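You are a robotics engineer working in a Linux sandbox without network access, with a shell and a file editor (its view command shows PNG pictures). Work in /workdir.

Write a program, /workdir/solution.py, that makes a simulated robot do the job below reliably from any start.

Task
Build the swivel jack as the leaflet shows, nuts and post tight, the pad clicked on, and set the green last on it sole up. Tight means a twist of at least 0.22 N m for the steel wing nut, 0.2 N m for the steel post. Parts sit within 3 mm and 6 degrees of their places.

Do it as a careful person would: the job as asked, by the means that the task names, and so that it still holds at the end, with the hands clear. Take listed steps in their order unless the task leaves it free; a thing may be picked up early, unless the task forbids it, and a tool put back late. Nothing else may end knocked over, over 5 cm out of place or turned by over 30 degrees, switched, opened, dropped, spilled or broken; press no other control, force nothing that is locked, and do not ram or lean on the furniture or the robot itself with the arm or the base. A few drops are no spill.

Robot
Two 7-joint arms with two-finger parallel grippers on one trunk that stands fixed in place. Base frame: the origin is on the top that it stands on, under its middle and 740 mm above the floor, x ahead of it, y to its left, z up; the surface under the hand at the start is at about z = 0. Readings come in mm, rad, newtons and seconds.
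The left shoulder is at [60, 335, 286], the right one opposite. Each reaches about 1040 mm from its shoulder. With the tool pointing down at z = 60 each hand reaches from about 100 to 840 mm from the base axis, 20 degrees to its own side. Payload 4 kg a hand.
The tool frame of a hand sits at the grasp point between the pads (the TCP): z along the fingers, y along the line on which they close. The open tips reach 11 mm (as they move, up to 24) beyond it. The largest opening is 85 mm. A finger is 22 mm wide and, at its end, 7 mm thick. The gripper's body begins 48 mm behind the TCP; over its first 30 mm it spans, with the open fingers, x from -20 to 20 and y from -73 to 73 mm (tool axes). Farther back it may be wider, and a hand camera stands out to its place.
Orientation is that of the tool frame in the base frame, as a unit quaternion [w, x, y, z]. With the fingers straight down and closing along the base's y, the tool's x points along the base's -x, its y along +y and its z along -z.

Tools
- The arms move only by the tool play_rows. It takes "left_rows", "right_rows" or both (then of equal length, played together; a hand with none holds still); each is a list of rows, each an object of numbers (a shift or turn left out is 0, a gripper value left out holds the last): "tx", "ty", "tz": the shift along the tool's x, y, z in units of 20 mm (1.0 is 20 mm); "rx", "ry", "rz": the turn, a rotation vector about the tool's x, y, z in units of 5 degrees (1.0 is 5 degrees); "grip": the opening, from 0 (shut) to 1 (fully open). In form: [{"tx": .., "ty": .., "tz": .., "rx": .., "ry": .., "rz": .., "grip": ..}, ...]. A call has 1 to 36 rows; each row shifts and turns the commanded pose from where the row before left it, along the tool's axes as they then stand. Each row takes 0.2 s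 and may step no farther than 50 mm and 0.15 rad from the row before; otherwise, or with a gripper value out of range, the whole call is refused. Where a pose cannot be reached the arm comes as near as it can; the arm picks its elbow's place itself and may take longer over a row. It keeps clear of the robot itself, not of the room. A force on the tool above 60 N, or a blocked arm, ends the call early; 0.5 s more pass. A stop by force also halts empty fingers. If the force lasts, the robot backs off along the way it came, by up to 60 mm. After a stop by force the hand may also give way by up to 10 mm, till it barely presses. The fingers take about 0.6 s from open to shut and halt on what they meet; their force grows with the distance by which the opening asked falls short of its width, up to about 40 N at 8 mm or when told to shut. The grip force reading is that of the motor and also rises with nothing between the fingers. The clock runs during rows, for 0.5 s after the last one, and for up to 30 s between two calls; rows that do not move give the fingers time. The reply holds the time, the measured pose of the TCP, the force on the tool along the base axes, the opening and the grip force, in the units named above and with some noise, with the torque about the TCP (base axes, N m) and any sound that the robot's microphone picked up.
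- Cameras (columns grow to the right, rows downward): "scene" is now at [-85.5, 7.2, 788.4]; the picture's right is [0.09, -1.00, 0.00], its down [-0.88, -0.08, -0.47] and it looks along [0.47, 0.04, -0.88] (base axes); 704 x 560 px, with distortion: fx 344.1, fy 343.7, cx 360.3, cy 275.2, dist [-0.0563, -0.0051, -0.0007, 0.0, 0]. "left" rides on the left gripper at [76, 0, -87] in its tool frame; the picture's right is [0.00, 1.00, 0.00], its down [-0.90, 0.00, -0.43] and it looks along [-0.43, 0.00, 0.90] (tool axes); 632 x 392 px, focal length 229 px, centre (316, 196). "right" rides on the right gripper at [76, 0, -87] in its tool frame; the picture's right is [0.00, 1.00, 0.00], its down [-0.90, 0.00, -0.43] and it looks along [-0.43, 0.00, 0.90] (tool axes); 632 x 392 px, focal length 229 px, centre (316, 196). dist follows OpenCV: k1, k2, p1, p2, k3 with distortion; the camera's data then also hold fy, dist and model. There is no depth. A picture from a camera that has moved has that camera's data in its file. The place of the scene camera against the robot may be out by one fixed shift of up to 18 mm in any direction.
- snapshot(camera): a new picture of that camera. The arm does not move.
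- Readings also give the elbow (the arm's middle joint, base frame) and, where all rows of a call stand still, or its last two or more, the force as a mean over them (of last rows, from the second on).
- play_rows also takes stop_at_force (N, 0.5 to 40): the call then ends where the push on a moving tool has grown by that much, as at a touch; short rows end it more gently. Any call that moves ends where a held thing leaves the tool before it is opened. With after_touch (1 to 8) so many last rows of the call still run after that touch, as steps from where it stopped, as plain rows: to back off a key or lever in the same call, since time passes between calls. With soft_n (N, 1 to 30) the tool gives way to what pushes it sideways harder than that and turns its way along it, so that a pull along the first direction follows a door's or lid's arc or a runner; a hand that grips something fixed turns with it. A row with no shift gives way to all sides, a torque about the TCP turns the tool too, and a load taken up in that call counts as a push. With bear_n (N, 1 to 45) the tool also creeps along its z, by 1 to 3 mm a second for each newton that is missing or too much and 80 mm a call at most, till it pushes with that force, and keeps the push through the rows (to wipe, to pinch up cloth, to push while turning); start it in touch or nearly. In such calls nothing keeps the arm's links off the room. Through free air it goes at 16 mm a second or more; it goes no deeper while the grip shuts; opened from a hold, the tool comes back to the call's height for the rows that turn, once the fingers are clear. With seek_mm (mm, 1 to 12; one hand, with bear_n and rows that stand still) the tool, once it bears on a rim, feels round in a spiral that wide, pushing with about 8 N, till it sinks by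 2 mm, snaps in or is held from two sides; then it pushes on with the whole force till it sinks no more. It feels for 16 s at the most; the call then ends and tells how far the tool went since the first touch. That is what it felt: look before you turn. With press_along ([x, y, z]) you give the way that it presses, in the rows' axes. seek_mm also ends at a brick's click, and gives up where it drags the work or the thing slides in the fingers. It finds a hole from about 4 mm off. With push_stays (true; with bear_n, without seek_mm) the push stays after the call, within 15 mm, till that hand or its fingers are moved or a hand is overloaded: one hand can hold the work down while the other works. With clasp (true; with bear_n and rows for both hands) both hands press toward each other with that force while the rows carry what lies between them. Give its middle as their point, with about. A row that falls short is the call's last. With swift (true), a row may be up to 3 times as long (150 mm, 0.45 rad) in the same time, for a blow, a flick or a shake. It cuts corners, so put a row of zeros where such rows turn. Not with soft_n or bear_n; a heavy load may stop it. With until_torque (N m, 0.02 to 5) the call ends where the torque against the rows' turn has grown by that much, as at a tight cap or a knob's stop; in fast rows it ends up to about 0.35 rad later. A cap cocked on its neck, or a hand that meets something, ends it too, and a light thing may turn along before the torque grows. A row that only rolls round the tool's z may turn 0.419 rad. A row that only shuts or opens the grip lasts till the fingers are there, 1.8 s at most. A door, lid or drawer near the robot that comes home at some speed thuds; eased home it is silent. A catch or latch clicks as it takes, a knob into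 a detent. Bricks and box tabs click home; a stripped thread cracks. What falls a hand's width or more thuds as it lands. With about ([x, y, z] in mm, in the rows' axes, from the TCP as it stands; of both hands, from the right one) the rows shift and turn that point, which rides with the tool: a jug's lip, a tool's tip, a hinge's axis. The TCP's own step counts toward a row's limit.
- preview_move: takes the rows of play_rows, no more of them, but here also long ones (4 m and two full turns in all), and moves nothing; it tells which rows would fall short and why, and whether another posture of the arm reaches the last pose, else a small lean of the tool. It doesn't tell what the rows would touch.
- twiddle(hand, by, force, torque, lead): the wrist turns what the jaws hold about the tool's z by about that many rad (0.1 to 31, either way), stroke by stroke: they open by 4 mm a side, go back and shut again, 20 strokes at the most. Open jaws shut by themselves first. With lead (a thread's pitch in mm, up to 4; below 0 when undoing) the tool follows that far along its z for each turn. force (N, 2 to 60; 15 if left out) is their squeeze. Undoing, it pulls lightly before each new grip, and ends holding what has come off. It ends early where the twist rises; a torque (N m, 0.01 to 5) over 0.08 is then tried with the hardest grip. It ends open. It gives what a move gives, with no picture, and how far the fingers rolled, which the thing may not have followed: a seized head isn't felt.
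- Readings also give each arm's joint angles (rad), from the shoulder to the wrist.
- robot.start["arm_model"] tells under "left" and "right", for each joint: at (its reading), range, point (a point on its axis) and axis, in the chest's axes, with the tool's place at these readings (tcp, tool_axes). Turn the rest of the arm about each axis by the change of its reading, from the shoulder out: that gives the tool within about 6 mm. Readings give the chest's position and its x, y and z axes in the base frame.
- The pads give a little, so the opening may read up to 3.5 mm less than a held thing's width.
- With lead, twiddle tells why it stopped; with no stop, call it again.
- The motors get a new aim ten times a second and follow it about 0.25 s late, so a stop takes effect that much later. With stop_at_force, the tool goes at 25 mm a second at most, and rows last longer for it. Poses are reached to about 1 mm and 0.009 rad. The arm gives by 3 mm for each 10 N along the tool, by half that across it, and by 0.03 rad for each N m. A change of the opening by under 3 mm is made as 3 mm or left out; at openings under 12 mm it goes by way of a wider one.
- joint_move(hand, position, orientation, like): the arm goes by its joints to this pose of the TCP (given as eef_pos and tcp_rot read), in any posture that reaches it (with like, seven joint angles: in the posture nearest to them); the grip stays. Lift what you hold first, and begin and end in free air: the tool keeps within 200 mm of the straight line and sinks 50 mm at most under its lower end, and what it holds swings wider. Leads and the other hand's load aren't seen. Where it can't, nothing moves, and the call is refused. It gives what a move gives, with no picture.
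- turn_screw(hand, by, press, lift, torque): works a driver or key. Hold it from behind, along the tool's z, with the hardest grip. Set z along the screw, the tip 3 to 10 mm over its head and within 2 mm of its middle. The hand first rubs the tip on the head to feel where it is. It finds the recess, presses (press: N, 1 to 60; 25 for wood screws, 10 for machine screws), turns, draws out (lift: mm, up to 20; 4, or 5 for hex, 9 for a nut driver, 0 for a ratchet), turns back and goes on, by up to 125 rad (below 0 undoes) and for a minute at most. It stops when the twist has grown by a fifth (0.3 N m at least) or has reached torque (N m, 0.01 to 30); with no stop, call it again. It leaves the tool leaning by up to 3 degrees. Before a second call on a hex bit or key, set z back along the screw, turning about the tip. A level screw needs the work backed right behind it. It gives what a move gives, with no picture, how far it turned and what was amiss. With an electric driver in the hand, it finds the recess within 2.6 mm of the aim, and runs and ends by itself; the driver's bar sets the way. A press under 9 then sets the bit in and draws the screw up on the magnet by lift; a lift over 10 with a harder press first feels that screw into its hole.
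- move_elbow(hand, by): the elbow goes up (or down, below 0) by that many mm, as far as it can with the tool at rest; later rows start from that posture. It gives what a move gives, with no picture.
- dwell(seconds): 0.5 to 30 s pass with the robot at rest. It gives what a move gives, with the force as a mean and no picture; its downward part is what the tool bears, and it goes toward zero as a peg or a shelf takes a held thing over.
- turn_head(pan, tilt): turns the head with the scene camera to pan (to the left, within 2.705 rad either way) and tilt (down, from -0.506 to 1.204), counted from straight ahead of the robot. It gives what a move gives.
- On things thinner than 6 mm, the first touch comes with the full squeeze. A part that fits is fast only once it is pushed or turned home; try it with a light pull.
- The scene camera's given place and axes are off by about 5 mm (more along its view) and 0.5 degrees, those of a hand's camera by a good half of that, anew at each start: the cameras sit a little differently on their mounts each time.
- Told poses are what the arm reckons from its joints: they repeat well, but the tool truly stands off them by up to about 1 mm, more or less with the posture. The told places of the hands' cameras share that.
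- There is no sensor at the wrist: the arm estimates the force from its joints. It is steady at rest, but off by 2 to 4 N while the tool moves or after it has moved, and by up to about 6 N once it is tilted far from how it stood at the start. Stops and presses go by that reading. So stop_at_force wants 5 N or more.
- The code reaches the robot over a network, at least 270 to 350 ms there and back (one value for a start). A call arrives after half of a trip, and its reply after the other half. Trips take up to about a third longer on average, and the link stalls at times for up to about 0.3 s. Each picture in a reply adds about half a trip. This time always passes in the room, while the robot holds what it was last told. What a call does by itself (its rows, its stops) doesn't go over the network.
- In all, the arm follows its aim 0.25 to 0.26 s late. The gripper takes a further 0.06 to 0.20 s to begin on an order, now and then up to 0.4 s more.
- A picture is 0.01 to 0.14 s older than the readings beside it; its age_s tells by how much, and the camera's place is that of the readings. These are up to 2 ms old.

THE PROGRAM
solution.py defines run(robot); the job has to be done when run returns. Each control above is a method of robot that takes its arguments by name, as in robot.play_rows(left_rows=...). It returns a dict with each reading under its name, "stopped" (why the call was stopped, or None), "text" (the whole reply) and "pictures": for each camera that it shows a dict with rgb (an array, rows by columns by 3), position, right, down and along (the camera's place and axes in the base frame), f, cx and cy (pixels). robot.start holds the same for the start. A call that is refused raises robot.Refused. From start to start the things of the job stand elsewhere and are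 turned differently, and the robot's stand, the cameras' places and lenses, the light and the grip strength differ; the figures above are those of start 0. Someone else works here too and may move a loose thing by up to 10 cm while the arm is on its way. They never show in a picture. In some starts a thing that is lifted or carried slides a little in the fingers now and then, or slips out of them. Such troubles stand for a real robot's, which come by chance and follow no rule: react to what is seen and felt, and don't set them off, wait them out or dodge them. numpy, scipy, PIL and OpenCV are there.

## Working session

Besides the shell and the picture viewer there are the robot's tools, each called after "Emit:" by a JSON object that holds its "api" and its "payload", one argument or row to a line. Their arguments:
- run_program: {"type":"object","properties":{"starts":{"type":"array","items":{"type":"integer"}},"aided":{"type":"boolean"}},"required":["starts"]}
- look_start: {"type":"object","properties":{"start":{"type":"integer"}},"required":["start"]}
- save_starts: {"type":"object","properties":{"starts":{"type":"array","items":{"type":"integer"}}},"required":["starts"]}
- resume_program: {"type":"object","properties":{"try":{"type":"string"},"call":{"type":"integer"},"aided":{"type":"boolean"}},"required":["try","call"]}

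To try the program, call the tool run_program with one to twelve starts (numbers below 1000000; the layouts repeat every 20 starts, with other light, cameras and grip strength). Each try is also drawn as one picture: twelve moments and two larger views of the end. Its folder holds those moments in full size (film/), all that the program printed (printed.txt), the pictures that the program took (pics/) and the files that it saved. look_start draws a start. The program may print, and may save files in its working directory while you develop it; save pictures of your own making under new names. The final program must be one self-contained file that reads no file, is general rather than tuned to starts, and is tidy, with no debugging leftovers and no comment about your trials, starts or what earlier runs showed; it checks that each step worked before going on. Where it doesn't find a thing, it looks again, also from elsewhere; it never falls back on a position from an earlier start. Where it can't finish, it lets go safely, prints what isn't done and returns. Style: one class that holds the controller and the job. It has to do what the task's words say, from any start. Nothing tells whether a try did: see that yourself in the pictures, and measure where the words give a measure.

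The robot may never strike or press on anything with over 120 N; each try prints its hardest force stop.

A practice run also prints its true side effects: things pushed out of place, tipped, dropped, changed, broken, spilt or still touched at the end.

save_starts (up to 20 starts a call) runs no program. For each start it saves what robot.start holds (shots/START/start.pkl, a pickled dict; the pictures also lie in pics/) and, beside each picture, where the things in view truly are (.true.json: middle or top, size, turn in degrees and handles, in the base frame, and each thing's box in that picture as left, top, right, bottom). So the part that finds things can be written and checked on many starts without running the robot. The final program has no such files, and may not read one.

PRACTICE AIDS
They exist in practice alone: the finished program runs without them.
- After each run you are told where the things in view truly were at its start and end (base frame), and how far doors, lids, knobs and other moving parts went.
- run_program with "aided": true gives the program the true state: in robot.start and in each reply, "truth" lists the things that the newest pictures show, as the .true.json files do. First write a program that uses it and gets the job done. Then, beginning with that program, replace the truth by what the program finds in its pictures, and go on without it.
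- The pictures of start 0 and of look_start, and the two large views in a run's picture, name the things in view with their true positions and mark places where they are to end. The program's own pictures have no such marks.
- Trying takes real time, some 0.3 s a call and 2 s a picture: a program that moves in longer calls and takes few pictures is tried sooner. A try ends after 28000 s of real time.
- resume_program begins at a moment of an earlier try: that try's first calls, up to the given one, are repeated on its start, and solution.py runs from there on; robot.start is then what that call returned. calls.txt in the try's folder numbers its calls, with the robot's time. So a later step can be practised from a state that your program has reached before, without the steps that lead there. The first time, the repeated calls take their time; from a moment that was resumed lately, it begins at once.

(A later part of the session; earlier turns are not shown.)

```bash
cd /workdir && cat src/e_arm.py src/g_class.py
```

```text
# ---------------------------------------------------------------- the arms and hands

SHOULDERS = {"left": np.array([60.0, 335.0, 286.0]), "right": np.array([60.0, -335.0, 286.0])}
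UPPER_ARM, FOREARM, WRIST = 420.8, 314.4, 309.5
JOINT_RANGE = np.array([[-3.05, -2.19, -3.05, 0.04, -3.05, -2.04, -3.05], [3.05, 2.19, 3.05, 2.53, 3.05, 2.04, 3.05]])
CAMERA = np.array([76.0, 0.0, -87.0])
FULLY_OPEN = 85.0
LEANS = [0] + [side * lean for lean in (12, 24, 36, 43, 50, 66, 78, 90, 102, 114, 130) for side in (1, -1)]


def partner(hand):
    return "right" if hand == "left" else "left"


def finger_tip(width):
    """How far the tips reach beyond the TCP at this opening."""
    return np.sqrt(57.15 ** 2 - (width / 2 - 5.8) ** 2) - 32.8


@lru_cache(maxsize=None)
def hand_model(width):
    half, tip, knuckle = width / 2, finger_tip(width), 65 + width / 8.5
    finger = [(half, tip), (half + 7, tip), (half + 13, tip - 30), (half, tip - 38)]
    links = [(half + 3, tip - 38), (half + 16, tip - 28), (half + 35, tip - 40), (knuckle, -57), (knuckle, -85),
             (12, -85), (12, -60)]
    pieces = [[(x, side * y, z) for y, z in outline for x in (-thick, thick)]
              for outline, thick in ((finger, 11), (links, 20)) for side in (-1, 1)]
    pieces += [np.vstack([box((-20, 20), (-42, 42), (-47,)), turned((42, -66), (42, -160), sides=12)]),
               turned((50, -160), (50, -360), sides=12), box((44, 102), (-19, 19), (-130, -72)),
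               box((-60, -30), (-28, 28), (-118, -68)), box((30, 85), (-49, 49), (-162, -124))]
    shape = model([(GREY, piece) for piece in pieces], step=9)
    shape.in_view = Record(solids=shape.solids[:5])
    return shape


def hand_shape(width):
    return hand_model(int(np.clip(round(width), 0, FULLY_OPEN)))


def euler_pairs(M):
    """Both z-y-z angle triples of each rotation."""
    a, c = np.arctan2(M[:, 1, 2], M[:, 0, 2]), np.arctan2(M[:, 2, 1], -M[:, 2, 0])
    b = np.arccos(np.clip(M[:, 2, 2], -1, 1))
    both = np.stack([np.c_[a, b, c], np.c_[a + np.pi, -b, c + np.pi]], 1)
    return (both + np.pi) % (2 * np.pi) - np.pi


def postures(hand, T):
    """Joint angles that put the tool at T, each with a strain that grows toward limits and a low elbow."""
    span = T[:3, 3] - WRIST * T[:3, 2] - SHOULDERS[hand]
    length = np.linalg.norm(span)
    if not 252 < length < UPPER_ARM + FOREARM - 12:
        return np.zeros((1, 7)), np.array([np.inf])
    way, swivel = span / length, np.radians(np.arange(-60.0, 61, 15))[:, None]
    along = (UPPER_ARM ** 2 - FOREARM ** 2 + length ** 2) / (2 * length)
    high = unit(UP - way * way[2])
    out = np.cos(swivel) * high + np.sin(swivel) * np.cross(way, high)
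    elbow = way * along + np.sqrt(UPPER_ARM ** 2 - along ** 2) * out
    upper, fore, hinge = elbow / UPPER_ARM, (span - elbow) / FOREARM, np.cross(out, way)
    first, second = (np.stack([np.cross(hinge, link), hinge, link], -1) for link in (upper, fore))
    joints = np.zeros((len(swivel), 2, 2, 7))
    joints[..., :3] = euler_pairs(first)[:, :, None]
    joints[..., 3] = np.arccos(upper[0] @ fore[0])
    joints[..., 4:] = euler_pairs(second.transpose(0, 2, 1) @ (T[:3, :3] * (-1, -1, 1)))[:, None]
    side = 1 if hand == "left" else -1
    joints = joints.reshape(-1, 7) * (-side, 1, side, 1, side, 1, side)
    room = np.minimum(joints - JOINT_RANGE[0], JOINT_RANGE[1] - joints)
    strain = (10 * np.maximum(0, 0.5 - room - 0.25 * np.eye(7)[3]) ** 2).sum(1) + np.repeat(swivel ** 2, 4)
    strain += 2 * np.maximum(0, np.abs(joints[:, [2, 4]]) - 1.4).sum(1) + max(0, length - 620) / 70
    return joints, np.where(room.min(1) > 0.03, strain, np.inf)


def strain_at(hand, *poses):
    return max(postures(hand, T)[1].min() for T in poses)


def wrapped(angle):
    return (angle + 180) % 360 - 180


def yaw_between(A, B):
    """The turn about the vertical that brings A nearest to B."""
    R = B[:3, :3] @ A[:3, :3].T
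    return np.degrees(np.arctan2(R[1, 0] - R[0, 1], R[0, 0] + R[1, 1]))


def bearing(hand, T):
    return heading(T[:3, 3] - WRIST * T[:3, 2] - SHOULDERS[hand])


def winding(hand, T):
    """About how far the wrist is rolled from the middle of its range, where the camera faces outward."""
    return wrapped(yaw_between(pointing_down(180), T) - bearing(hand, T))


def overwound(hand, T):
    return max(0, abs(winding(hand, T)) - 140) / 15


def between(A, B, step=45.0, turn_step=8.0, yaw=None, count=None):
    """Poses from A (left out) to B on a straight line, turning by `yaw` about the vertical on the way."""
    yaw = yaw_between(A, B) if yaw is None else yaw
    rest, shift = turn_between(spin(yaw) @ A, B), B[:3, 3] - A[:3, 3]
    count = count or max(1, np.ceil(max(np.linalg.norm(shift) / step, (abs(yaw) + np.linalg.norm(rest)) / turn_step)))
    return [pose(A[:3, 3] + t * shift, (spin(t * yaw) @ A @ pose(turn=t * rest))[:3, :3])
            for t in np.arange(1, count + 1) / count]


def unwound(hand, A, B):
    """The turn about the vertical from A to B that keeps the wrist within its range."""
    short = yaw_between(A, B)
    roll = winding(hand, B) - winding(hand, A) + wrapped(bearing(hand, B) - bearing(hand, A))
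    return short + 360 * round((roll - short) / 360)


def upright(T):
    return twisted(T, 0, tip_over(T[:3, 2], -UP), T[:3, 3])


def course(hand, start, goal, height=0.0, detour=0.0, pace=(45.0, 8.0)):
    """A way up to the height, across and down again. Far moves are made upright, so that the wrist can't flip."""
    high = [shifted(T, max(0, height - T[2, 3]) * UP) for T in (start, goal)]
    far, turn = gap(start, goal)
    level = [upright(T) if slant_of(T) > 25 and (far > 150 or turn > 30) else T for T in high]
    outward = unit((start[:3, 3] + goal[:3, 3] - 2 * SHOULDERS[hand]) * (1, 1, 0) + (150, 0, 0))
    middle = [shifted(between(*level, yaw=unwound(hand, *level), count=2)[0], detour * outward)] * (detour > 0)
    corners, way = [start, high[0], level[0], *middle, level[1], high[1], goal], [start]
    for A, B in zip(corners, corners[1:]):
        if max(gap(A, B)) > 0.01:
            way += between(A, B, *pace, unwound(hand, A, B))
    return way


def rolled(T, angle, step=23.0):
    """Poses that roll the tool about its own z, clockwise as seen from behind."""
    count = np.ceil(abs(angle) / step)
    return [T @ spin(angle * i / count) for i in np.arange(1, count + 1)]


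def part_way(A, B, share):
    return A @ pose(share * (inverse(A) @ B)[:3, 3], share * turn_between(A, B))


def rows_through(poses):
    """The rows of play_rows that lead from the first pose through the others."""
    steps = [np.r_[(inverse(A) @ B)[:3, 3] / 20, turn_between(A, B) / 5] for A, B in zip(poses, poses[1:])]
    return [dict(zip(("tx", "ty", "tz", "rx", "ry", "rz"), step.round(5).tolist())) for step in steps]


def parked(hand):
    side = 1 if hand == "left" else -1
    return shifted(pointing_down(180 + 33 * side), (400, 560 * side, 290))


def viewing(point, yaw, lean, distance):
    """The tool's pose from which its camera sees the point well clear of the fingers."""
    T = pointing_down(yaw, lean)
    return shifted(T, point - apply(T, CAMERA + distance * unit(np.array([-0.25, 0.0, 1.0]))))


class JackBuilder:
    """The controller for both arms, and the job. A step that cannot be done raises RuntimeError."""

    def __init__(self, robot):
        self.robot, self.reading = robot, robot.start
        self.mount = {camera: np.eye(4) for camera in (*HANDS, "scene")}
        self.wood = {}
        self.fixtures, self.supports = [(TRUNK, np.eye(4))], []
        self.bed, self.things = None, []
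        self.held = dict.fromkeys(HANDS)
        self.aimed = {hand: self.tool(hand) for hand in HANDS}
        self.shunned, self.sounds = [], []

    # ------------------------------------------------------------ readings and moves

    def tool(self, hand):
        turn = Rotation.from_quat(np.roll(self.reading[hand + "_tcp_rot"], -1))
        return pose(self.reading[hand + "_eef_pos"], turn.as_matrix())

    def width(self, hand):
        return self.reading[hand + "_gripper_width"]

    def call(self, control, **arguments):
        """Runs a control of the robot; returns why it was stopped or refused, if it was."""
        try:
            self.reading = getattr(self.robot, control)(**arguments)
        except self.robot.Refused as refusal:
            return f"refused: {refusal}"
        if "hand" in arguments:
            self.aimed[arguments["hand"]] = self.tool(arguments["hand"])
        self.sounds.append(str(self.reading.get("heard")))
        return self.reading["stopped"]

    def follow(self, hand, way, opening=None, **options):
        """Moves the tool through the poses and keeps track of the commanded one, on which rows build."""
        for first in range(0, len(way), 36):
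            leg = [self.aimed[hand], *way[first:first + 36]]
            rows = rows_through(leg)
            if opening is not None:
                rows[0]["grip"] = float(np.clip(opening / FULLY_OPEN, 0, 1))
            stopped = self.call("play_rows", **{hand + "_rows": rows}, **options)
            now = self.tool(hand)
            if stopped and "on the row's line" in stopped:
                self.aimed[hand] = min((T for A, B in zip(leg, leg[1:]) for T in between(A, B, 0.2, 0.5)),
                                       key=lambda T: sum(gap(T, now)))
            elif stopped or "bear_n" in options or max(gap(leg[-1], now)) > 8:
                self.aimed[hand] = now
            else:
                free = not options and max(gap(leg[0], leg[-1])) > 8
                self.aimed[hand] = part_way(leg[-1], now, 0.4 * free)
            if stopped:
                return stopped
        return None

    def glide(self, hand, goal, step=20.0, **options):
        return self.follow(hand, between(self.aimed[hand], goal, step), **options)

    def rise(self, hand, by, step=20.0):
        return self.glide(hand, shifted(self.aimed[hand], by * UP), step)

    def set_opening(self, hand, width):
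        self.follow(hand, [self.aimed[hand]], width)

    def obstacles(self, *but):
        return self.fixtures + [(thing.shape, thing.T) for thing in self.things
                                if thing.hand is None and not any(thing is other for other in but)]

    def room(self, hand, T, enough):
        """The clearance of the hand, with what it holds, if it stood at T."""
        others, thing, other = self.obstacles(), self.held[hand], partner(hand)
        others.append((hand_shape(self.width(other)), self.tool(other)))
        if self.held[other]:
            others.append((self.held[other].shape, self.tool(other) @ self.held[other].in_hand))
        least = clearance(hand_shape(self.width(hand)), T, others, enough)
        return min(least, clearance(thing.shape, T @ thing.in_hand, others, enough)) if thing else least

    def routes(self, hand, goal):
        """Clear ways to the goal, the lowest first."""
        start, heavy = self.aimed[hand], self.held[hand] and self.held[hand].shape.radius > 100
        at_ends = min(self.room(hand, T, 30) for T in (start, goal))
        at_ends = min(at_ends - 1, 0.7 * at_ends)
        heights = 0, *max(start[2, 3], goal[2, 3]) + np.array([0, 35, 70, 120, 180, 250])
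        for height, detour in product(heights, (0, 130)):
            way = course(hand, start, goal, height, detour, (25.0, 5.0) if heavy else (45.0, 8.0))
            if all(strain_at(hand, T) < np.inf and self.room(hand, T, 21) >= min(20, at_ends + min(
                    np.linalg.norm((T - end)[:2, 3]) for end in (start, goal)) / 8) for T in way[1:]):
                yield way

    def in_reach(self, hand, way):
        """Whether the arm, from its present posture, follows the whole way."""
        stride = -(-len(way) // 36)
        rows = rows_through([*way[:-1:stride], way[-1]])
        try:
            return "every row is in reach" in self.robot.preview_move(**{hand + "_rows": rows})["text"]
        except self.robot.Refused:
            return False

    def go(self, hand, goal, then=(), opening=None):
        for way in islice(self.routes(hand, goal), 3):
            if self.in_reach(hand, [*way, goal, *then]):
                return not self.follow(hand, way[1:] or way, opening) and max(gap(self.tool(hand), goal)) < 5
        return False

    def travel(self, hand, goal, then=(), opening=None):
        """Goes through free air to the goal, in a posture that also reaches the poses `then`."""
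        joints = self.reading[hand + "_joint angles"]
        if joints[5] < 0 and abs(joints[4]) > 1.6:
            self.untwist(hand)
        if self.go(hand, goal, then, opening):
            return True
        joints = self.reading[hand + "_joint angles"]
        return max(abs(joints[2]), abs(joints[4])) > 1.5 and self.untwist(hand) and self.go(hand, goal, then, opening)

    def untwist(self, hand):
        """Brings the arm back into its plain posture, by a joint move to a pose with a nearly straight wrist."""
        T = parked(hand) @ pose(turn=(0, 40, 0))
        joints, strain = postures(hand, T)
        return self.go(hand, parked(hand)) and not self.call(
            "joint_move", hand=hand, position=T[:3, 3].tolist(), like=joints[strain.argmin()].tolist(),
            orientation=np.roll(Rotation.from_matrix(T[:3, :3]).as_quat(), 1).tolist())

    def park(self, hand):
        return gap(self.tool(hand), parked(hand))[0] < 30 or self.travel(hand, parked(hand))

    def make_way(self, hand):
        self.park(partner(hand))

    # ------------------------------------------------------------ looking

    def view_of(self, camera, picture):
        rgb, centre = np.ascontiguousarray(picture["rgb"]), np.array([picture["cx"], picture["cy"]]) - 0.5
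        axes = np.column_stack([picture["right"], picture["down"], picture["along"]])
        told = pose(picture["position"], Rotation.from_matrix(axes).as_matrix())
        if "dist" in picture:
            lens = np.array([[picture["f"], 0, centre[0]], [0, picture["f"], centre[1]], [0, 0, 1]])
            rgb = cv2.undistort(rgb, lens, np.array(picture["dist"], float))
        view = Record(told=told, T=told @ self.mount[camera], f=picture["f"], centre=centre, chroma=chroma(rgb),
                      tones=cv2.GaussianBlur(np.sqrt(rgb.astype(np.float32) / 255), (0, 0), 0.6))
        fingers = np.zeros(rgb.shape[:2], np.uint8)
        if camera in HANDS:
            paint(fingers, hand_shape(self.width(camera)).in_view, self.tool(camera), view, value=1)
        view.free = cv2.dilate(fingers, np.ones((5, 5), np.uint8)) == 0
        if camera not in self.wood:
            self.wood[camera] = wood_tint(view)
        view.colours = colours_of(view.chroma - self.wood[camera])
        return view

    def look(self, camera):
        return self.view_of(camera, self.robot.snapshot(camera=camera)["pictures"][camera])

    def look_at(self, hand, point, yaws=None, distance=270.0, leans=(-20, 0, -35, 15)):
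        """A view of the point from one of these sides, or None if the hand gets to none."""
        now = yaw_between(pointing_down(0), self.tool(hand))
        options = []
        for (i, yaw), (k, lean) in product(enumerate(yaws or now + np.array([0, 30, -30, 60, -60, 100, -100, 180])),
                                           enumerate(leans)):
            T = viewing(point, yaw, lean, distance)
            options.append((strain_at(hand, T) + 0.3 * i + 0.3 * k + 9 * (abs(winding(hand, T)) > 155), T))
        options = [T for cost, T in sorted(options, key=lambda option: option[0])
                   if cost < np.inf and self.room(hand, T, 25) >= 25]
        for T in options[:3]:
            if self.travel(hand, T, opening=None if self.held[hand] else FULLY_OPEN):
                return self.look(hand)
        return None

    def floor_under(self, points, margin=0.0, sunk=False):
        """The height of the bench, the board or whatever else bears at each point."""
        level = np.zeros(len(points))
        for shape, T in self.supports[:-1] if sunk else self.supports:
            top = shape.solids[0].corners
            over = (np.abs(apply(inverse(T), points) - shape.middle)[:, :2] < np.ptp(top, axis=0)[:2] / 2 + margin)
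            level = np.maximum(level, over.all(1) * (T[2, 3] + top[:, 2].max()))
        return level

    def settled(self, shape, T):
        """T lowered or raised until the shape rests on what is under it."""
        points = apply(T, shape.skin)
        in_holder = shape is KINDS["brass pin"] and tilt_of(T) < 10
        return shifted(T, (self.floor_under(points, -1.0, in_holder) - points[:, 2]).max() * UP)

    def likeness(self, shape, T, views, others):
        """How well colour and edges in the views speak for the shape at T, from 0 to 1."""
        colour = [colour_match(shape, T, view, evidence_of(view, shape.colour, others), 1)[0] for view in views]
        return np.mean(colour) * edge_support(shape, T, views, others) if views else 0.0

    def showing(self, shape, T, views, others, count=3):
        """The nearest of the views that show most of the shape."""
        points = apply(T, shape.skin[::7])
        scored = [(np.linalg.norm(view.T[:3, 3] - T[:3, 3]) / share ** 2, view) for view in views
                  for share in [unhidden(view, points, others).mean()] if share > 0.45]
        return [view for _, view in sorted(scored, key=lambda pair: pair[0])[:count]]

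    def measure(self, shape, T, views, others, thorough=False):
        """The likeness and the pose of a loose part near T: flat on its floor, or else leaning."""
        flat, others = T, in_the_way(shape, T, views, others)
        for reaches in ((6, 4), (3, 2, 2)):
            flat = self.settled(shape, self.levelled(shape, flat))
            flat = fit(shape, flat, views, (9, 9, 0.1, 0.1, 0.1, 20), reaches, others)
        found = [(1.1 * self.likeness(shape, flat, views, others), flat)]
        if len(views) > 1:
            starts = [T]
            if thorough:
                starts += [self.settled(shape, twisted(flat, 0, spin(way)[:3, 0] * lean * 25 / max(25, shape.radius / 2),
                                                       apply(flat, shape.middle)))
                           for way in range(0, 360, 90) for lean in (28, 58)]
            for start in starts:
                leaning = fit(shape, start, views, (9, 9, 6, 20, 20, 20), (7, 5, 4, 3, 2, 2), others)
                resting = self.settled(shape, leaning)
                if gap(resting, leaning)[0] < 3.5 and gap(self.levelled(shape, leaning), leaning)[1] > 4:
                    found.append((self.likeness(shape, leaning, views, others), resting))
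        return max(found, key=lambda pair: pair[0])

    @staticmethod
    def levelled(shape, T):
        """T tipped into the nearest way in which the shape rests on a flat floor."""
        ups = [T[:3, :3] @ pose(turn=rest)[2, :3] for rest in shape.rests]
        if not shape.period:
            across = unit(UP - T[2, 2] * T[:3, 2])
            ups = [pose(turn=rest)[2, 2] * T[:3, 2] + abs(pose(turn=rest)[2, 0]) * across for rest in shape.rests]
        elif shape.period == 180:
            ups += [T[:3, :3] @ (pose(turn=rest)[2, :3] * (-1, -1, 1)) for rest in shape.rests]
        return twisted(T, 0, tip_over(max(ups, key=lambda up: up[2]), UP), apply(T, shape.middle))

    def guesses(self, shape, view, evidence, pixel):
        """The likeliest resting poses of the shape over a patch of its colour."""
        found = []
        for rest in shape.rests:
            span = shape.period if rest == UPRIGHT else 180 if shape.reversible else 360
            for yaw in range(0, max(span, 1), 20 if shape.radius < 40 else 10):
                T = spin(yaw) @ pose(turn=rest)
                body = shape.solids[0].corners.mean(0)
                for _ in range(2):
                    centre = apply(T, body)
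                    T = self.settled(shape, shifted(T, on_level(view, pixel, centre[2]) - centre))
                centre = apply(T, body)
                at, depth = project(view, centre)
                score, shift = colour_match(shape, T, view, evidence, int(min(shape.radius, 30) * view.f / depth))
                found.append((score, shifted(T, on_level(view, at + shift, centre[2]) - centre)))
        return [T for score, T in sorted(found, key=lambda pair: -pair[0])[:2] if score > 0.3]

    def candidates(self, names, views, others):
        """Likely poses of parts of one colour, best first, as (likeness in one view, name, pose)."""
        patches, tried, found = [], [], []
        for view in views:
            evidence = evidence_of(view, KINDS[names[0]].colour, others)
            for pixel, area in blobs(view, evidence):
                at = on_level(view, pixel, 20)
                if 50 < area < 30000 and (np.abs(at[:2] - (300, 110)) < (360, 640)).all():
                    patches.append((np.linalg.norm(at - view.T[:3, 3]) / area ** 0.25, at, area, pixel, view, evidence))
        for _, at, area, pixel, view, evidence in sorted(patches, key=lambda patch: patch[0]):
            if sum(np.linalg.norm(at - earlier) < 25 for earlier in tried) < 2:
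                tried.append(at)
                for name in dict.fromkeys(names):
                    shape = KINDS[name]
                    for T in self.guesses(shape, view, evidence, pixel) if 0.1 < area / shape.radius ** 2 < 7 else ():
                        T = fit(shape, T, [view], (9, 9, 0.1, 0.1, 0.1, 20), (5, 3, 2))
                        score = colour_match(shape, T, view, evidence, 1)[0] * edge_support(shape, T, [view], others)
                        found.append((score, name, T))
        return sorted(found, key=lambda entry: -entry[0])

    def spot(self, names, views):
        """Adds the named parts to the known things wherever the views show them."""
        for colour in (GREEN, TEAL, RED, GOLD, GREY):
            wanted, others, patches = [name for name in names if KINDS[name].colour == colour], self.obstacles(), []
            for score, name, T in self.candidates(wanted, views, others) if wanted else ():
                shape, at = KINDS[name], apply(T, KINDS[name].middle)
                rivals = [patch for patch in patches if np.linalg.norm(patch.at - at) < 20 + shape.radius / 3]
                seen = self.showing(shape, T, views, others) if score > shape.least / 3 else []
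                if seen and len(rivals) < 3 and not any(patch.score > max(0.4, 1.5 * score) for patch in rivals):
                    score, T = self.measure(shape, T, seen, others)
                    patches.append(Record(name=name, shape=shape, T=T, at=at, views=seen, score=score))
            for patch in sorted(patches, key=lambda patch: -patch.score):
                taken = any(distance_to(piece, apply(inverse(thing.T), patch.at)) < 5 for thing in self.things
                            if thing.hand is None and not thing.built for piece in thing.shape.solids)
                if patch.name in wanted and patch.score > patch.shape.least / 3 and not taken:
                    if patch.score < 0.35:
                        patch.score, patch.T = self.measure(patch.shape, patch.T, patch.views, others, True)
                    if patch.score > patch.shape.least:
                        wanted.remove(patch.name)
                        self.things = [thing for thing in self.things if thing.name != patch.name or thing.score]
                        self.things.append(Record(**vars(patch), hand=None, built=False))

    def missing(self):
        known = [thing.name for thing in self.things if thing.score]
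        return [name for name in KINDS for _ in range(1 + (name in PAIRS) - known.count(name))]

    def find_bed(self, view):
        """The bed's pose from the patch of its size and colour, or None."""
        evidence, found = evidence_of(view, GREY, ()), [(0.12, None)]
        for pixel, area in blobs(view, evidence):
            if 15000 < area < 70000:
                turns = [shifted(spin(yaw), on_level(view, pixel, 22) - 10 * UP) for yaw in range(0, 180, 10)]
                T = max(turns, key=lambda T: colour_match(BED, T, view, evidence)[0])
                for end in (0, 180):
                    T = fit(BED, T @ spin(end), [view], (30, 30, 0.1, 0.1, 0.1, 10), (12, 8, 5, 3, 2))
                    label = project(view, apply(T, [(x, -58, 10) for x in range(50, 112, 4)]))[0]
                    shine = cv2.remap(view.tones, *label.T[:, None].astype(np.float32), cv2.INTER_LINEAR).mean()
                    found.append((self.likeness(BED, T, [view], ()) + 0.2 * (shine - 0.7), T))
        return max(found, key=lambda pair: pair[0])[1]

    def set_out(self, T):
        """Lays out the bed and what stands around it."""
        self.bed = Record(name="bed", shape=BED, T=T, score=1.0, hand=None, built=True)
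        self.things = [self.bed]
        self.supports = [(shape, T) for shape in (BOARD, BED, RACK, HOLDER)]
        self.fixtures = [(TRUNK, np.eye(4))] + [(shape, T) for shape in (BOARD, RACK, HOLDER, LEAFLET, FLANNEL)]
```

```bash
cd /workdir && cat src/h_job.py
```

```text
    def survey(self):
        """Finds the bed, calibrates both hand cameras on it and notes where the parts lie."""
        T = self.find_bed(self.view_of("scene", self.robot.start["pictures"]["scene"]))
        for hand, y in product(HANDS, (100, 300, -100)):
            if T is None:
                self.make_way(hand)
                view = self.look_at(hand, (300, y, 20), distance=380)
                T = self.find_bed(view) if view else None
        if T is None:
            raise RuntimeError("the bed plate was not found")
        self.set_out(T)
        views = []
        for hand, side, nearest in (("right", 1, -130), ("left", -1, -30)):
            self.make_way(hand)
            lookouts = [(260 * side, 150, 180, 300), (260 * side, nearest, 180, 300), (20 * side, 0, 180 + 85 * side, 250),
                        (0, 20 - 70 * side, 180, 280), (0, 0, 180 - 85 * side, 250)]
            seen = [self.look_at(hand, apply(T, (x, y, 0)), [yaw, yaw - 25, yaw + 25], distance)
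                    for x, y, yaw, distance in lookouts]
            seen = [view for view in seen if view]
            starts = [T] + [place for place in map(self.find_bed, seen[-3:]) if place is not None]
            starts.append(part_way(starts[-1], starts[min(1, len(starts) - 1)], 0.5))
            T = max((calibrate(BED, start, seen) for start in starts), key=lambda fitted: fitted.support).T
            self.mount[hand] = calibrate(BED, T, seen).mount
            if edge_support(BED, T, seen) < 0.25:
                raise RuntimeError(f"the {hand} camera does not see the bed plate clearly")
            self.set_out(T)
            views += seen
        self.spot(self.missing(), views)

    def loose(self, name, near=None):
        """A loose part of that name; it is searched for from more and more places if none is known."""
        spots = [apply(self.bed.T, (x, y, 0)) for x in (300, 100, -120, -330, 480, -500) for y in (170, 20, -140)]
        if near is not None:
            spots = [near, near] + sorted(spots, key=lambda spot: np.linalg.norm(spot - near))
        views = []
        for number, spot in enumerate([None, *spots]):
            if spot is not None:
                hand = "left" if spot[1] > 150 else "right"
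                self.make_way(hand)
                view = self.look_at(hand, spot, list(180 + (-1) ** number * np.array([40, 0, 80, -40])), 250)
                views = (views + [view] * (view is not None))[-3:]
                self.spot(self.missing(), views)
            found = [thing for thing in self.things if thing.name == name and not thing.built]
            if found:
                return max(found, key=lambda thing: thing.score)
        raise RuntimeError(f"the {name} was not found")

    def knows(self, thing):
        return any(thing is other for other in self.things)

    def forget(self, thing):
        self.things = [other for other in self.things if other is not thing]

    def confirm(self, thing, view):
        """Measures a loose thing again with a new view. False if it is no longer there."""
        shape, others, views = thing.shape, self.obstacles(thing), [view, *thing.views[:2]]
        T = fit(shape, thing.T, [view], (3, 3, 0.5, 1, 1, 5), (6, 4, 3, 2), others)
        score, T = self.measure(shape, T, views, others)
        if score < 0.3:
            score, T = self.measure(shape, T, views, others, True)
        fresh = self.likeness(shape, T, [view], others)
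        if fresh < 0.35 and shape.radius < 40:  # it may have rolled since the earlier views
            pixel = project(view, apply(T, shape.solids[0].corners.mean(0)))[0]
            for start in self.guesses(shape, view, evidence_of(view, shape.colour, others), pixel):
                rival, place = self.measure(shape, start, [view], others)
                if rival > max(1.35 * fresh, shape.least):
                    score, fresh, T, views = rival, rival / 1.35, place, [view]
        if fresh < 0.7 * shape.least and edge_support(shape, T, [view], others) < 0.27:
            return False
        thing.T, thing.score, thing.views = T, max(score, 0.01), views
        return True

    def review(self, view, target):
        """Checks the loose things around the target in a new view, and finds again those that have moved.

        A bystander that is neither confirmed nor found elsewhere stays an obstacle, with a score of 0.
        """
        around = [thing for thing in self.things if not thing.built and thing.hand is None and thing is not target
                  and gap(thing.T, target.T)[0] < 110 + thing.shape.radius
                  and unhidden(view, apply(thing.T, thing.shape.skin[::7]), self.obstacles(thing)).mean() > 0.8]
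        doubted = [thing for thing in (*around, target) if not self.confirm(thing, view)]
        for thing in doubted:
            self.forget(thing)
        self.spot(self.missing(), [view])
        for thing in doubted:
            if thing is not target and thing.name in self.missing():
                thing.score = 0.0
                self.things.append(thing)

    # ------------------------------------------------------------ choosing a grip

    def aliases(self, thing):
        """The poses that describe the thing for a grip: a round one with its x downhill, a lying nut unrolled."""
        shape, poses = thing.shape, [thing.T]
        if shape.reversible:
            poses.append(thing.T @ pose(2 * shape.middle * UP, UPSIDE_DOWN))
            poses = [T for T in poses if T[2, 2] > -0.3]
        if not shape.period:
            return [T @ spin(heading(-T[2, :3]) if tilt_of(T) > 1 else -heading(T[:3, 0])) for T in poses]
        if thing.name == "wing nut" and tilt_of(thing.T) > 60:
            return [T @ spin(heading(T[2, :3]) - 90) for T in poses]
        return poses

    def grips(self, thing, place):
        """Ways to hold the thing clear of its floor and its seat, as (cost, its pose, the tool in its frame, width)."""
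        shape, seat = thing.shape, place.seats()[0]
        under = apply(seat, shape.corners)[:, 2].min() + 2.0 - place.drop
        for T, hold in product(self.aliases(thing), shape.holds):
            line, later, tip = T @ hold.frame, seat @ hold.frame, finger_tip(hold.width)
            lying = tilt_of(line) > 60
            tips = box((-11, 11), np.outer((-1, 1), (hold.width / 2, hold.width / 2 + 15)).ravel(), (tip,))
            for yaw, lean, offset in product(range(0, 360, hold.step), LEANS, (0, 5, -5)):
                grip = pointing_down(yaw, lean) @ pose((offset, 0, (15 if lying else hold.depth) - tip))
                slant, seat_slant = slant_of(line @ grip), slant_of(later @ grip)
                if slant > 57 or seat_slant > place.slant or offset and (lying or not lean):
                    continue
                if lying:  # the fingers' lowest corner goes under the middle of the line
                    corner = apply(grip, tips[apply(line @ grip, tips)[:, 2].argmin()])
                    grip = shifted(grip, -corner[2] * min(1, slant / 30) * UP)
                for where, floor in ((later, under), (line, None)):
                    points = apply(where @ grip, tips)
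                    floor = self.floor_under(points, 1) + shape.floor_gap if floor is None else floor
                    way = unit(where[2, :3] - where[2, :3] @ grip[:3, 1] * grip[:3, 1])
                    grip = shifted(grip, way * max(0, *floor - points[:, 2]) / max(0.3, where[2, :3] @ way))
                along = apply(inverse(grip), np.outer(np.linspace(-0.5, 0.5, 21), hold.length * UP))
                held = ((np.abs(along[:, 0]) < 10) & (along[:, 2] < tip)).mean() * hold.length
                if held > 2.2:
                    cost = (seat_slant / 30) ** 2 + (slant / 40) ** 2 + 5 / held + abs(offset) / 25
                    cost += 6 * abs((line @ grip)[2, 1]) * lying + 2 * (hold is not shape.holds[0])
                    yield cost, T, hold.frame @ grip, hold.width

    def shun(self, hand, T):
        self.shunned.append((hand, T))

    def wariness(self, hand, T):
        """A cost for poses near those at which this hand has failed before."""
        return 1.5 * sum(other == hand and (np.array(gap(T, failed)) < (25, 20)).all() for other, failed in self.shunned)

    def fits_at(self, hand, T, opening, others, rises=(0, 12, 30, 55)):
        """Whether the open hand comes down to T without touching anything."""
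        return all(clearance(hand_shape(opening), shifted(T, rise * UP), others, 3) > 0.6 for rise in rises)

    def landing(self, hand, thing, place, grip, width, start):
        """The best of the place's seats for this grip, as (cost, the thing's pose there), or None."""
        options, others = [], self.obstacles(thing)
        for seat, yaw in product(place.seats(), range(0, 360, place.keyed or 15)):
            seat = pose(seat[:3, 3], (spin(yaw) @ seat)[:3, :3])
            T = shifted(seat @ grip, place.drop * UP)
            cost = strain_at(hand, T, shifted(T, (place.entry + 40) * UP), *rolled(T, place.sweep, 120))
            cost += abs(winding(hand, T) - place.sweep / 2) / 30 if place.sweep else overwound(hand, T)
            options.append((cost + abs(unwound(hand, start, T)) / 200 + self.wariness(hand, T), seat, T))
        for cost, seat, T in sorted(options, key=lambda option: option[0]):
            if cost < 5 and self.fits_at(hand, T, width + 7, others) and clearance(
                    thing.shape, shifted(seat, (place.entry + 2) * UP), others, 3) > -1:
                return cost, seat
        return None

    def plans(self, thing, place):
        """Grips with which one hand can both take the thing and put it in its place, the best first."""
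        options, others, landings, ready = [], self.obstacles(thing), {}, []
        for (cost, T, grip, width), hand in product(self.grips(thing, place), HANDS):
            at = T @ grip
            cost += abs(unwound(hand, self.tool(hand), at)) / 200 + gap(self.tool(hand), at)[0] / 500
            options.append((cost + overwound(hand, at), hand, T, grip, width))
        for cost, hand, T, grip, width in sorted(options, key=lambda option: option[0]):
            while ready and ready[0].cost < cost + 0.3:
                yield ready.pop(0)
            at = T @ grip
            cost += strain_at(hand, at, shifted(at, 60 * UP)) + self.wariness(hand, at)
            key = hand, *grip[2].round(2), round(heading(grip[:3, 1])) * bool(place.keyed)
            if cost == np.inf or landings.get(key, True) is None:
                continue
            spare = next((spare for spare in (18, 11, 6) if self.fits_at(
                hand, at, min(width + spare, FULLY_OPEN), [*others, (thing.shape, T)])), None)
            if spare is not None and self.fits_at(hand, at, width + 2, others, (1.5 - thing.shape.floor_gap,)):
                landings[key] = self.landing(hand, thing, place, grip, width, at)
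                if landings[key] is not None:
                    ready.append(Record(cost=cost + landings[key][0] + (18 - spare) / 10, hand=hand, at=at, grip=grip,
                                        width=width, opening=width + spare, seat=landings[key][1]))
                    ready.sort(key=lambda plan: plan.cost)
        yield from ready

    # ------------------------------------------------------------ picking up and putting in

    def hover(self, hand, T, least):
        """T raised by at least that much, and until the hand is well clear of everything."""
        poses = [shifted(T, rise * UP) for rise in least + np.arange(0, 121, 10)]
        return max(poses, key=lambda T: min(12, round(self.room(hand, T, 13) / 2) * 2))

    def rehearsed(self, plan, place):
        """Whether the arm, as it now stands, can go on to the grip and from there to the seat."""
        goal = plan.seat @ plan.grip
        over = shifted(goal, (place.entry + 40) * UP)
        return self.in_reach(plan.hand, [self.aimed[plan.hand], plan.at, *course(
            plan.hand, self.aimed[plan.hand], over, over[2, 3], pace=(90, 30)), goal, *rolled(goal, place.sweep, 60)])

    def approach(self, thing, place):
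        """Brings a hand over the thing and measures it from there. Returns the plan, or None if there is none."""
        from_above = False
        for _ in range(8):
            plan = next(self.plans(thing, place), None)
            if plan is None:
                return None
            hand, view = plan.hand, None
            self.make_way(hand)
            if slant_of(plan.at) > 25 and not from_above:
                yaw = yaw_between(pointing_down(0), upright(plan.at))
                view = self.look_at(hand, apply(thing.T, thing.shape.middle), [yaw, yaw + 40, yaw - 40], 190, (0, -15))
            elif self.travel(hand, self.hover(hand, plan.at, 65), [plan.at], FULLY_OPEN):
                view = self.look(hand)
            else:
                self.shun(hand, plan.at)
            from_above = True
            if view is not None:
                self.review(view, thing)
                if not self.knows(thing):
                    return None
                plan = next((plan for plan in islice(self.plans(thing, place), 6) if plan.hand == hand and (
                    gap(plan.at, self.tool(hand))[1] < 13 and np.hypot(*(plan.at - self.tool(hand))[:2, 3]) < 15)), None)
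                if plan and self.rehearsed(plan, place):
                    return plan
                if plan:
                    self.shun(hand, plan.seat @ plan.grip)
        return None
```

```bash
cd /workdir && cat src/i_put.py src/k_build.py
```

```text
    def take(self, thing, plan):
        """Grips the thing as planned and lifts it. False if the fingers do not find it."""
        hand, start = plan.hand, self.aimed[plan.hand]
        above = shifted(plan.at, (start[2, 3] - plan.at[2, 3] - 5) * UP)
        self.follow(hand, between(start, above, 5, 4) + between(above, plan.at, 5), plan.opening, stop_at_force=9)
        if self.tool(hand)[2, 3] - plan.at[2, 3] < 3:
            slip = apply(inverse(self.tool(hand)), plan.at[:3, 3]) * (1, 0, 1)
            self.set_opening(hand, 0)
            if -5 < self.width(hand) - plan.width < 3:
                self.note_held(hand, thing, shifted(inverse(plan.grip), slip))
                self.rise(hand, 40, 15)
                return self.holding(hand)
            self.set_opening(hand, plan.opening)
        self.shun(hand, plan.at)
        self.rise(hand, 60)
        return False

    def note_held(self, hand, thing, in_hand):
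        thing.hand, thing.in_hand, thing.width, thing.taken = hand, in_hand, self.width(hand), len(self.sounds)
        self.held[hand] = thing

    def holding(self, hand):
        """Whether the hand still holds its thing. One that has slipped out is forgotten, to be found anew."""
        thing = self.held[hand]
        if thing and self.width(hand) < 0.6 * thing.width:
            thing.T, self.held[hand] = self.tool(hand) @ thing.in_hand, None
            self.forget(thing)
        return self.held[hand] is not None

    def regard(self, hand, view):
        """Measures how the held thing sits in the fingers."""
        thing, tool = self.held[hand], self.tool(hand)
        T = fit(thing.shape, tool @ thing.in_hand, [view], (1.5, 1, 0.3, 0.2, 1, 0.3), (6, 4, 3, 2, 2), axes=tool[:3, :3])
        thing.in_hand = inverse(tool) @ T

    def refit(self, view, parts):
        """Measures the bed again in a new view, and then the built parts named on it."""
        held = [(thing.shape, self.tool(hand) @ thing.in_hand) for hand, thing in self.held.items() if thing]
        level = pose((*self.bed.T[:2, 3], 12), (0, 0, heading(self.bed.T[:3, 0])))
        self.bed.T = fit(BED, level, [view], (1.5, 1.5, 0.3, 0.01, 0.01, 0.3), (5, 3, 2, 2), self.obstacles(self.bed) + held)
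        for thing in self.things:
            if thing.built and thing is not self.bed:
                thing.T = self.bed.T @ thing.on_bed
        for thing in parts:
            if thing is not self.bed:
                thing.T = fit(thing.shape, thing.T, [view], (0.4, 0.4, 0.02, 0.01, 0.01, 0.5), (3, 2, 2),
                              self.obstacles(thing) + held)
                thing.on_bed = inverse(self.bed.T) @ thing.T

    def aim(self, hand, place, seat):
        """Looks at the held thing over its place. Returns the tool's pose that seats it, or None."""
        thing = self.held[hand]
        goal = seat @ inverse(thing.in_hand)
        if not self.travel(hand, self.hover(hand, goal, place.entry + 40), [goal]) or not self.holding(hand):
            return None
        if not place.on:
            return goal
        view = self.look(hand)
        self.regard(hand, view)
        self.refit(view, place.on)
        exact = place.seats()[0]
        turn = yaw_between(exact, self.tool(hand) @ thing.in_hand)
        if place.keyed:
            turn = place.keyed * round(turn / place.keyed)
        return pose(exact[:3, 3], (spin(turn) @ exact)[:3, :3]) @ inverse(thing.in_hand)

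    def lower(self, hand, goal, entry, end, force):
        """Lowers the held thing until the tool is `end` above the goal or meets something; returns its height."""
        mouth, inside = shifted(goal, (entry + 3) * UP), shifted(goal, max(entry - 4, end) * UP)
        if not self.glide(hand, mouth, 12):
            way = between(self.aimed[hand], inside, 1.2) + between(inside, shifted(goal, end * UP), 5)
            self.follow(hand, way, stop_at_force=force)
        return self.height_over(hand, goal)

    def height_over(self, hand, goal):
        return self.tool(hand)[2, 3] - goal[2, 3]

    def press(self, hand, force, **options):
        """Pushes straight down with that force."""
        return self.follow(hand, [self.aimed[hand]] * 3, bear_n=force,
                           press_along=(-self.aimed[hand][2, :3]).tolist(), **options)

    def slide_in(self, hand, place, goal):
        """Slides the held thing onto its shaft or into its hole, feeling for it if need be."""
        self.lower(hand, goal, place.entry, place.drop - 0.7, 9)
        for _ in range(2):
            if self.height_over(hand, goal) > place.drop + 3.5 and self.holding(hand):
                self.rise(hand, 2)
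                self.press(hand, 14, seek_mm=4)
        return self.height_over(hand, goal) < place.drop + 3.5 and self.holding(hand)

    def set_down(self, hand, place, goal):
        self.lower(hand, goal, 4, place.drop / 2 - 0.5, 6)
        return self.holding(hand)

    def holds_fast(self, hand):
        """Whether the held thing withstands a light pull."""
        start = self.aimed[hand]
        self.glide(hand, shifted(start, 6 * UP), 1, stop_at_force=7)
        risen = self.height_over(hand, start)
        self.glide(hand, start, 2)
        return risen < 3 and self.holding(hand)

    def screw_on(self, hand, place, goal):
        """Starts the held thing on its thread, runs it down in half turns and tightens it."""
        thing = self.held[hand]
        self.lower(hand, goal, place.entry, 0, 6)
        turning = rolled(self.aimed[hand] @ thing.in_hand, -place.sweep, 8)
        self.follow(hand, [T @ inverse(thing.in_hand) for T in turning], bear_n=5)
        if not self.holds_fast(hand):
            return False
        axis = (goal @ thing.in_hand)[:2, 3]
        for _ in range(30):
            centred = pose((*axis, self.tool(hand)[2, 3]), upright(self.aimed[hand])[:3, :3])
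            self.follow(hand, [self.aimed[hand], centred, *rolled(centred, -180)], thing.width + 8)
            self.set_opening(hand, 0)
            if self.follow(hand, rolled(self.aimed[hand], 180), bear_n=3, until_torque=0.25):
                if self.height_over(hand, goal) < 3:
                    return self.tighten(hand)
        return False

    def tighten(self, hand):
        return True

    def click_home(self, thing):
        """Presses on the seated thing with the shut fingers, harder and harder until it is heard to snap."""
        hand = min(HANDS, key=lambda hand: gap(self.tool(hand), thing.T)[0])
        top = apply(thing.T, 2 * thing.shape.middle) + finger_tip(0) * UP
        goal = pose(top, upright(self.aimed[hand])[:3, :3])
        if self.travel(hand, shifted(goal, 25 * UP), [goal]):
            self.set_opening(hand, 0)
            self.lower(hand, goal, 6, -4, 6)
            for force in (20, 32, 45):
                if not any("snap" in sound for sound in self.sounds[thing.taken:]):
                    self.press(hand, force)
            self.rise(hand, 50)
        if not any("snap" in sound for sound in self.sounds[thing.taken:]):
            raise RuntimeError(f"the {thing.name} did not click")

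    def let_go(self, hand, rise):
        thing = self.held[hand]
        thing.T, thing.hand, thing.views, self.held[hand] = self.tool(hand) @ thing.in_hand, None, [], None
        self.set_opening(hand, thing.width + 9)
        self.rise(hand, rise)

    def seated(self, thing, hand, T):
        """Looks, if need be from another side, whether the thing sits at T, and if so counts it as built."""
        thing.on_bed = inverse(self.bed.T) @ T
        for again in (False, True):
            view = self.look_at(hand, T[:3, 3], distance=200 + thing.shape.radius) if again else self.look(hand)
            if view is not None:
                thing.built = True
                self.refit(view, [thing])
                thing.built = edge_support(thing.shape, thing.T, [view], self.obstacles(thing)) > 0.16
                if thing.built:
                    return True
        return False

    def deliver(self, hand, seat, place):
        """Puts the held thing in the place. If that fails, it is put down on the board."""
        thing = self.held[hand]
        for _ in range(3):
            goal = self.aim(hand, place, seat)
            if goal is not None:
                seat = goal @ thing.in_hand
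                if place.fix(hand, place, goal):
                    turn = spin(yaw_between(goal, self.tool(hand)))
                    self.let_go(hand, place.entry + 45)
                    return self.seated(thing, hand, pose(seat[:3, 3], (turn @ seat)[:3, :3])) if place.on else True
                self.rise(hand, place.entry + 15, 5)
            if not self.holding(hand):
                return False
            grip = inverse(thing.in_hand)
            self.shun(hand, seat @ grip)
            seat = (self.landing(hand, thing, place, grip, thing.width, self.tool(hand)) or (0, seat))[1]
        self.put_down(hand)
        return False

    def put_down(self, hand):
        """Sets the held thing on a free spot of the board, about as it hangs in the hand."""
        thing = self.held[hand]
        T = self.levelled(thing.shape, self.tool(hand) @ thing.in_hand)
        for spot in self.free_spots(thing):
            goal = self.settled(thing.shape, shifted(T, spot - apply(T, thing.shape.middle))) @ inverse(thing.in_hand)
            if self.travel(hand, self.hover(hand, goal, 25), [goal]):
                break
        lowest = apply(self.tool(hand) @ thing.in_hand, thing.shape.corners)[:, 2].min()
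        self.glide(hand, shifted(self.aimed[hand], -lowest * UP), 4, stop_at_force=7)
        self.let_go(hand, 60)

    # ------------------------------------------------------------ places

    def place(self, seats, **more):
        """Where a part can go: its seats, the turn between alike ones (0: any), and how it is put there."""
        usual = dict(on=[], keyed=0, entry=0, drop=0, slant=51, sweep=0, fix=self.slide_in)
        return Record(seats=seats, **{**usual, **more})

    def place_on(self, base, x, y, z, entry, offset=np.eye(4), **more):
        """A place over a point of a built part, z above the bed's underside, reached `entry` below first touch."""
        def seats():
            return [pose((*apply(base.T, (x, y, 0))[:2], self.bed.T[2, 3] + z), self.bed.T[:3, :3]) @ offset]
        return self.place(seats, on=[base], entry=entry, **more)

    def free_spots(self, thing):
        """Three spots on the board with room around them for the thing and a hand."""
        shape, others = thing.shape, self.obstacles(thing)[2:]
        spots = [apply(self.bed.T, (x, y, 0)) for x in range(-330, 331, 30) for y in range(-45, 166, 30)]
        spots = [spot for spot in spots if np.allclose(self.floor_under(spot + turned((shape.radius + 12, 0))), 12, atol=2)]
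        spots.sort(key=lambda spot: np.linalg.norm(spot[:2] - (380, 0)) / 8
                   - min([shape.radius + 55] + [np.linalg.norm((apply(T, other.skin) - spot)[:, :2], axis=1).min()
                                                for other, T in others]))
        apart = []
        for spot in spots:
            if len(apart) < 3 and all(np.linalg.norm(spot - other) > 80 for other in apart):
                apart.append(spot)
        return apart

    def resting_places(self, thing):
        """Places on the board from which the thing is easier to take: standing, or else lying across the robot."""
        shape, apart = thing.shape, self.free_spots(thing)

        def laid(turn):
            return [self.settled(shape, pose(spot) @ turn @ pose(-shape.middle)) for spot in apart]
        standing = [T for yaw in range(0, shape.period or 1, 30) for T in laid(spin(yaw))]
        places = [self.place(lambda: standing, keyed=shape.period, fix=self.set_down)]
        if tilt_of(thing.T) > 45:
            level = self.levelled(shape, self.aliases(thing)[0])
            lying = [T for yaw in (60, 90, 120, -60, -90, -120)
                     for T in laid(spin(yaw - heading(level[:3, 2])) @ pose(turn=level[:3, :3]))]
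            places.append(self.place(lambda: lying, keyed=360, drop=2, fix=self.set_down))
        return places

    def fetch(self, name, place, near):
        """Picks up a part of that name in a grip that suits the place, by way of the board if no one grip serves."""
        for _ in range(8):
            thing = self.loose(name, near)
            plan, target = self.approach(thing, place), place
            for spare in self.resting_places(thing) if plan is None else ():
                if plan is None and self.knows(thing):
                    plan, target = self.approach(thing, spare), spare
            if plan is None:
                self.forget(thing)
            elif self.take(thing, plan):
                if target is place:
                    return thing, plan
                self.deliver(plan.hand, plan.seat, target)
            near = apply(thing.T, thing.shape.middle)
        raise RuntimeError(f"the {name} could not be picked up")

    def fit_part(self, name, place):
        """Fetches a part of that name and puts it in its place."""
        near = None
        for _ in range(4):
            thing, plan = self.fetch(name, place, near)
            if self.deliver(plan.hand, plan.seat, place):
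                return thing
            near = apply(thing.T, thing.shape.middle)
        raise RuntimeError(f"the {name} could not be put in its place")

    def meeting_place(self):
        """In the air beside the jack, with the last on its side and its sole toward the right hand."""
        at = (420, self.bed.T[1, 3] + 200, 200)
        seats = [pose(at, (-90, 0, 0)) @ spin(yaw) @ pose((45, 0, -55)) for yaw in (0, 180)]
        return self.place(lambda: seats, keyed=360, drop=50, slant=180)

    def hand_over(self, plan, place):
        """Passes the last to the other hand, which takes it by the sole. Returns the seat for that grip, or None."""
        giver, taker, thing = plan.hand, partner(plan.hand), self.held[plan.hand]
        if not self.travel(giver, plan.seat @ inverse(thing.in_hand)) or not self.holding(giver):
            return None
        views = [self.look(giver)]
        T = fit(thing.shape, self.tool(giver) @ thing.in_hand, views, (3, 3, 3, 3, 3, 3), (8, 6, 4, 3, 2))
        options = []
        for yaw in (0, 180):
            grip = pose((-40, 0, 14), (0, 0, yaw))
            landing = self.landing(taker, thing, place, grip, WAIST, T @ grip)
            if landing:
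                options.append((landing[0] + strain_at(taker, T @ grip) + overwound(taker, T @ grip), grip, landing[1]))
        if not options:
            return None
        _, grip, seat = min(options, key=lambda option: option[0])
        if not self.travel(taker, T @ grip @ pose((0, 0, -80)), [T @ grip], FULLY_OPEN):
            return None
        T = fit(thing.shape, T, [*views, self.look(taker)], (3, 3, 3, 3, 3, 3), (8, 6, 4, 3, 2))
        self.glide(taker, T @ grip, 5, stop_at_force=10)
        self.set_opening(taker, 0)
        if abs(self.width(taker) - WAIST) > 8:
            self.set_opening(taker, FULLY_OPEN)
            self.glide(taker, self.aimed[taker] @ pose((0, 0, -80)))
            return None
        self.held[giver] = None
        self.note_held(taker, thing, inverse(self.tool(taker)) @ T)
        self.set_opening(giver, FULLY_OPEN)
        self.glide(giver, self.aimed[giver] @ pose((0, 0, -70)))
        views = [self.look(giver), self.look(taker)]
        T = fit(thing.shape, T, views, (3, 3, 3, 3, 3, 3), (8, 6, 4, 3, 2))
        thing.in_hand = inverse(self.tool(taker)) @ T
        self.park(giver)
        return seat

    def set_last(self, place):
        near = None
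        for _ in range(3):
            thing, plan = self.fetch("last", self.meeting_place(), near)
            seat = self.hand_over(plan, place)
            if seat is not None and self.deliver(partner(plan.hand), seat, place):
                return thing
            if self.holding(plan.hand):
                self.put_down(plan.hand)
            near = apply(thing.T, thing.shape.middle)
        raise RuntimeError("the last could not be set on the jack")

    def build(self):
        """The leaflet's steps, in its order."""
        self.survey()
        bed, screwed = self.bed, dict(slant=1, sweep=240, fix=self.screw_on)
        self.fit_part("index block", self.place_on(bed, INDEX, 0, 10, 12, keyed=180))
        foot = self.fit_part("spindle foot", self.place_on(bed, SPINDLE, 0, 10, 26, keyed=180))
        for y in (-STUD, STUD):
            self.fit_part("washer", self.place_on(bed, SPINDLE, y, 20, 16, drop=3))
        for y in (-STUD, STUD):
            self.fit_part("wing nut", self.place_on(bed, SPINDLE, y, 24, 12, **screwed))
        self.fit_part("bearing ring", self.place_on(foot, 0, 0, 28, 39))
        arm = self.fit_part("swivel arm", self.place_on(foot, 0, 0, 36, 31, keyed=360))
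        self.fit_part("collar", self.place_on(foot, 0, 0, 50, 17))
        self.fit_part("index pin", self.place_on(arm, INDEX - SPINDLE, 0, 20, 30))
        post = self.fit_part("post", self.place_on(foot, 0, 0, 58, 9, **screwed))
        pin = self.fit_part("brass pin", self.place_on(post, 0, 0, 74, 12))
        for name, z in (("sleeve", 50), ("spacer", 108), ("spacer", 118), ("saddle", 128)):
            saddle = self.fit_part(name, self.place_on(arm, ROD - SPINDLE, 0, z, 138 - z))
        self.click_home(self.fit_part("pad", self.place_on(saddle, 0, 0, 144, 6)))
        self.set_last(self.place_on(pin, 0, 0, 86, 30, pose((-LAST_HOLE, 0, LAST_HEIGHT), (180, 0, 0)), keyed=360))
```

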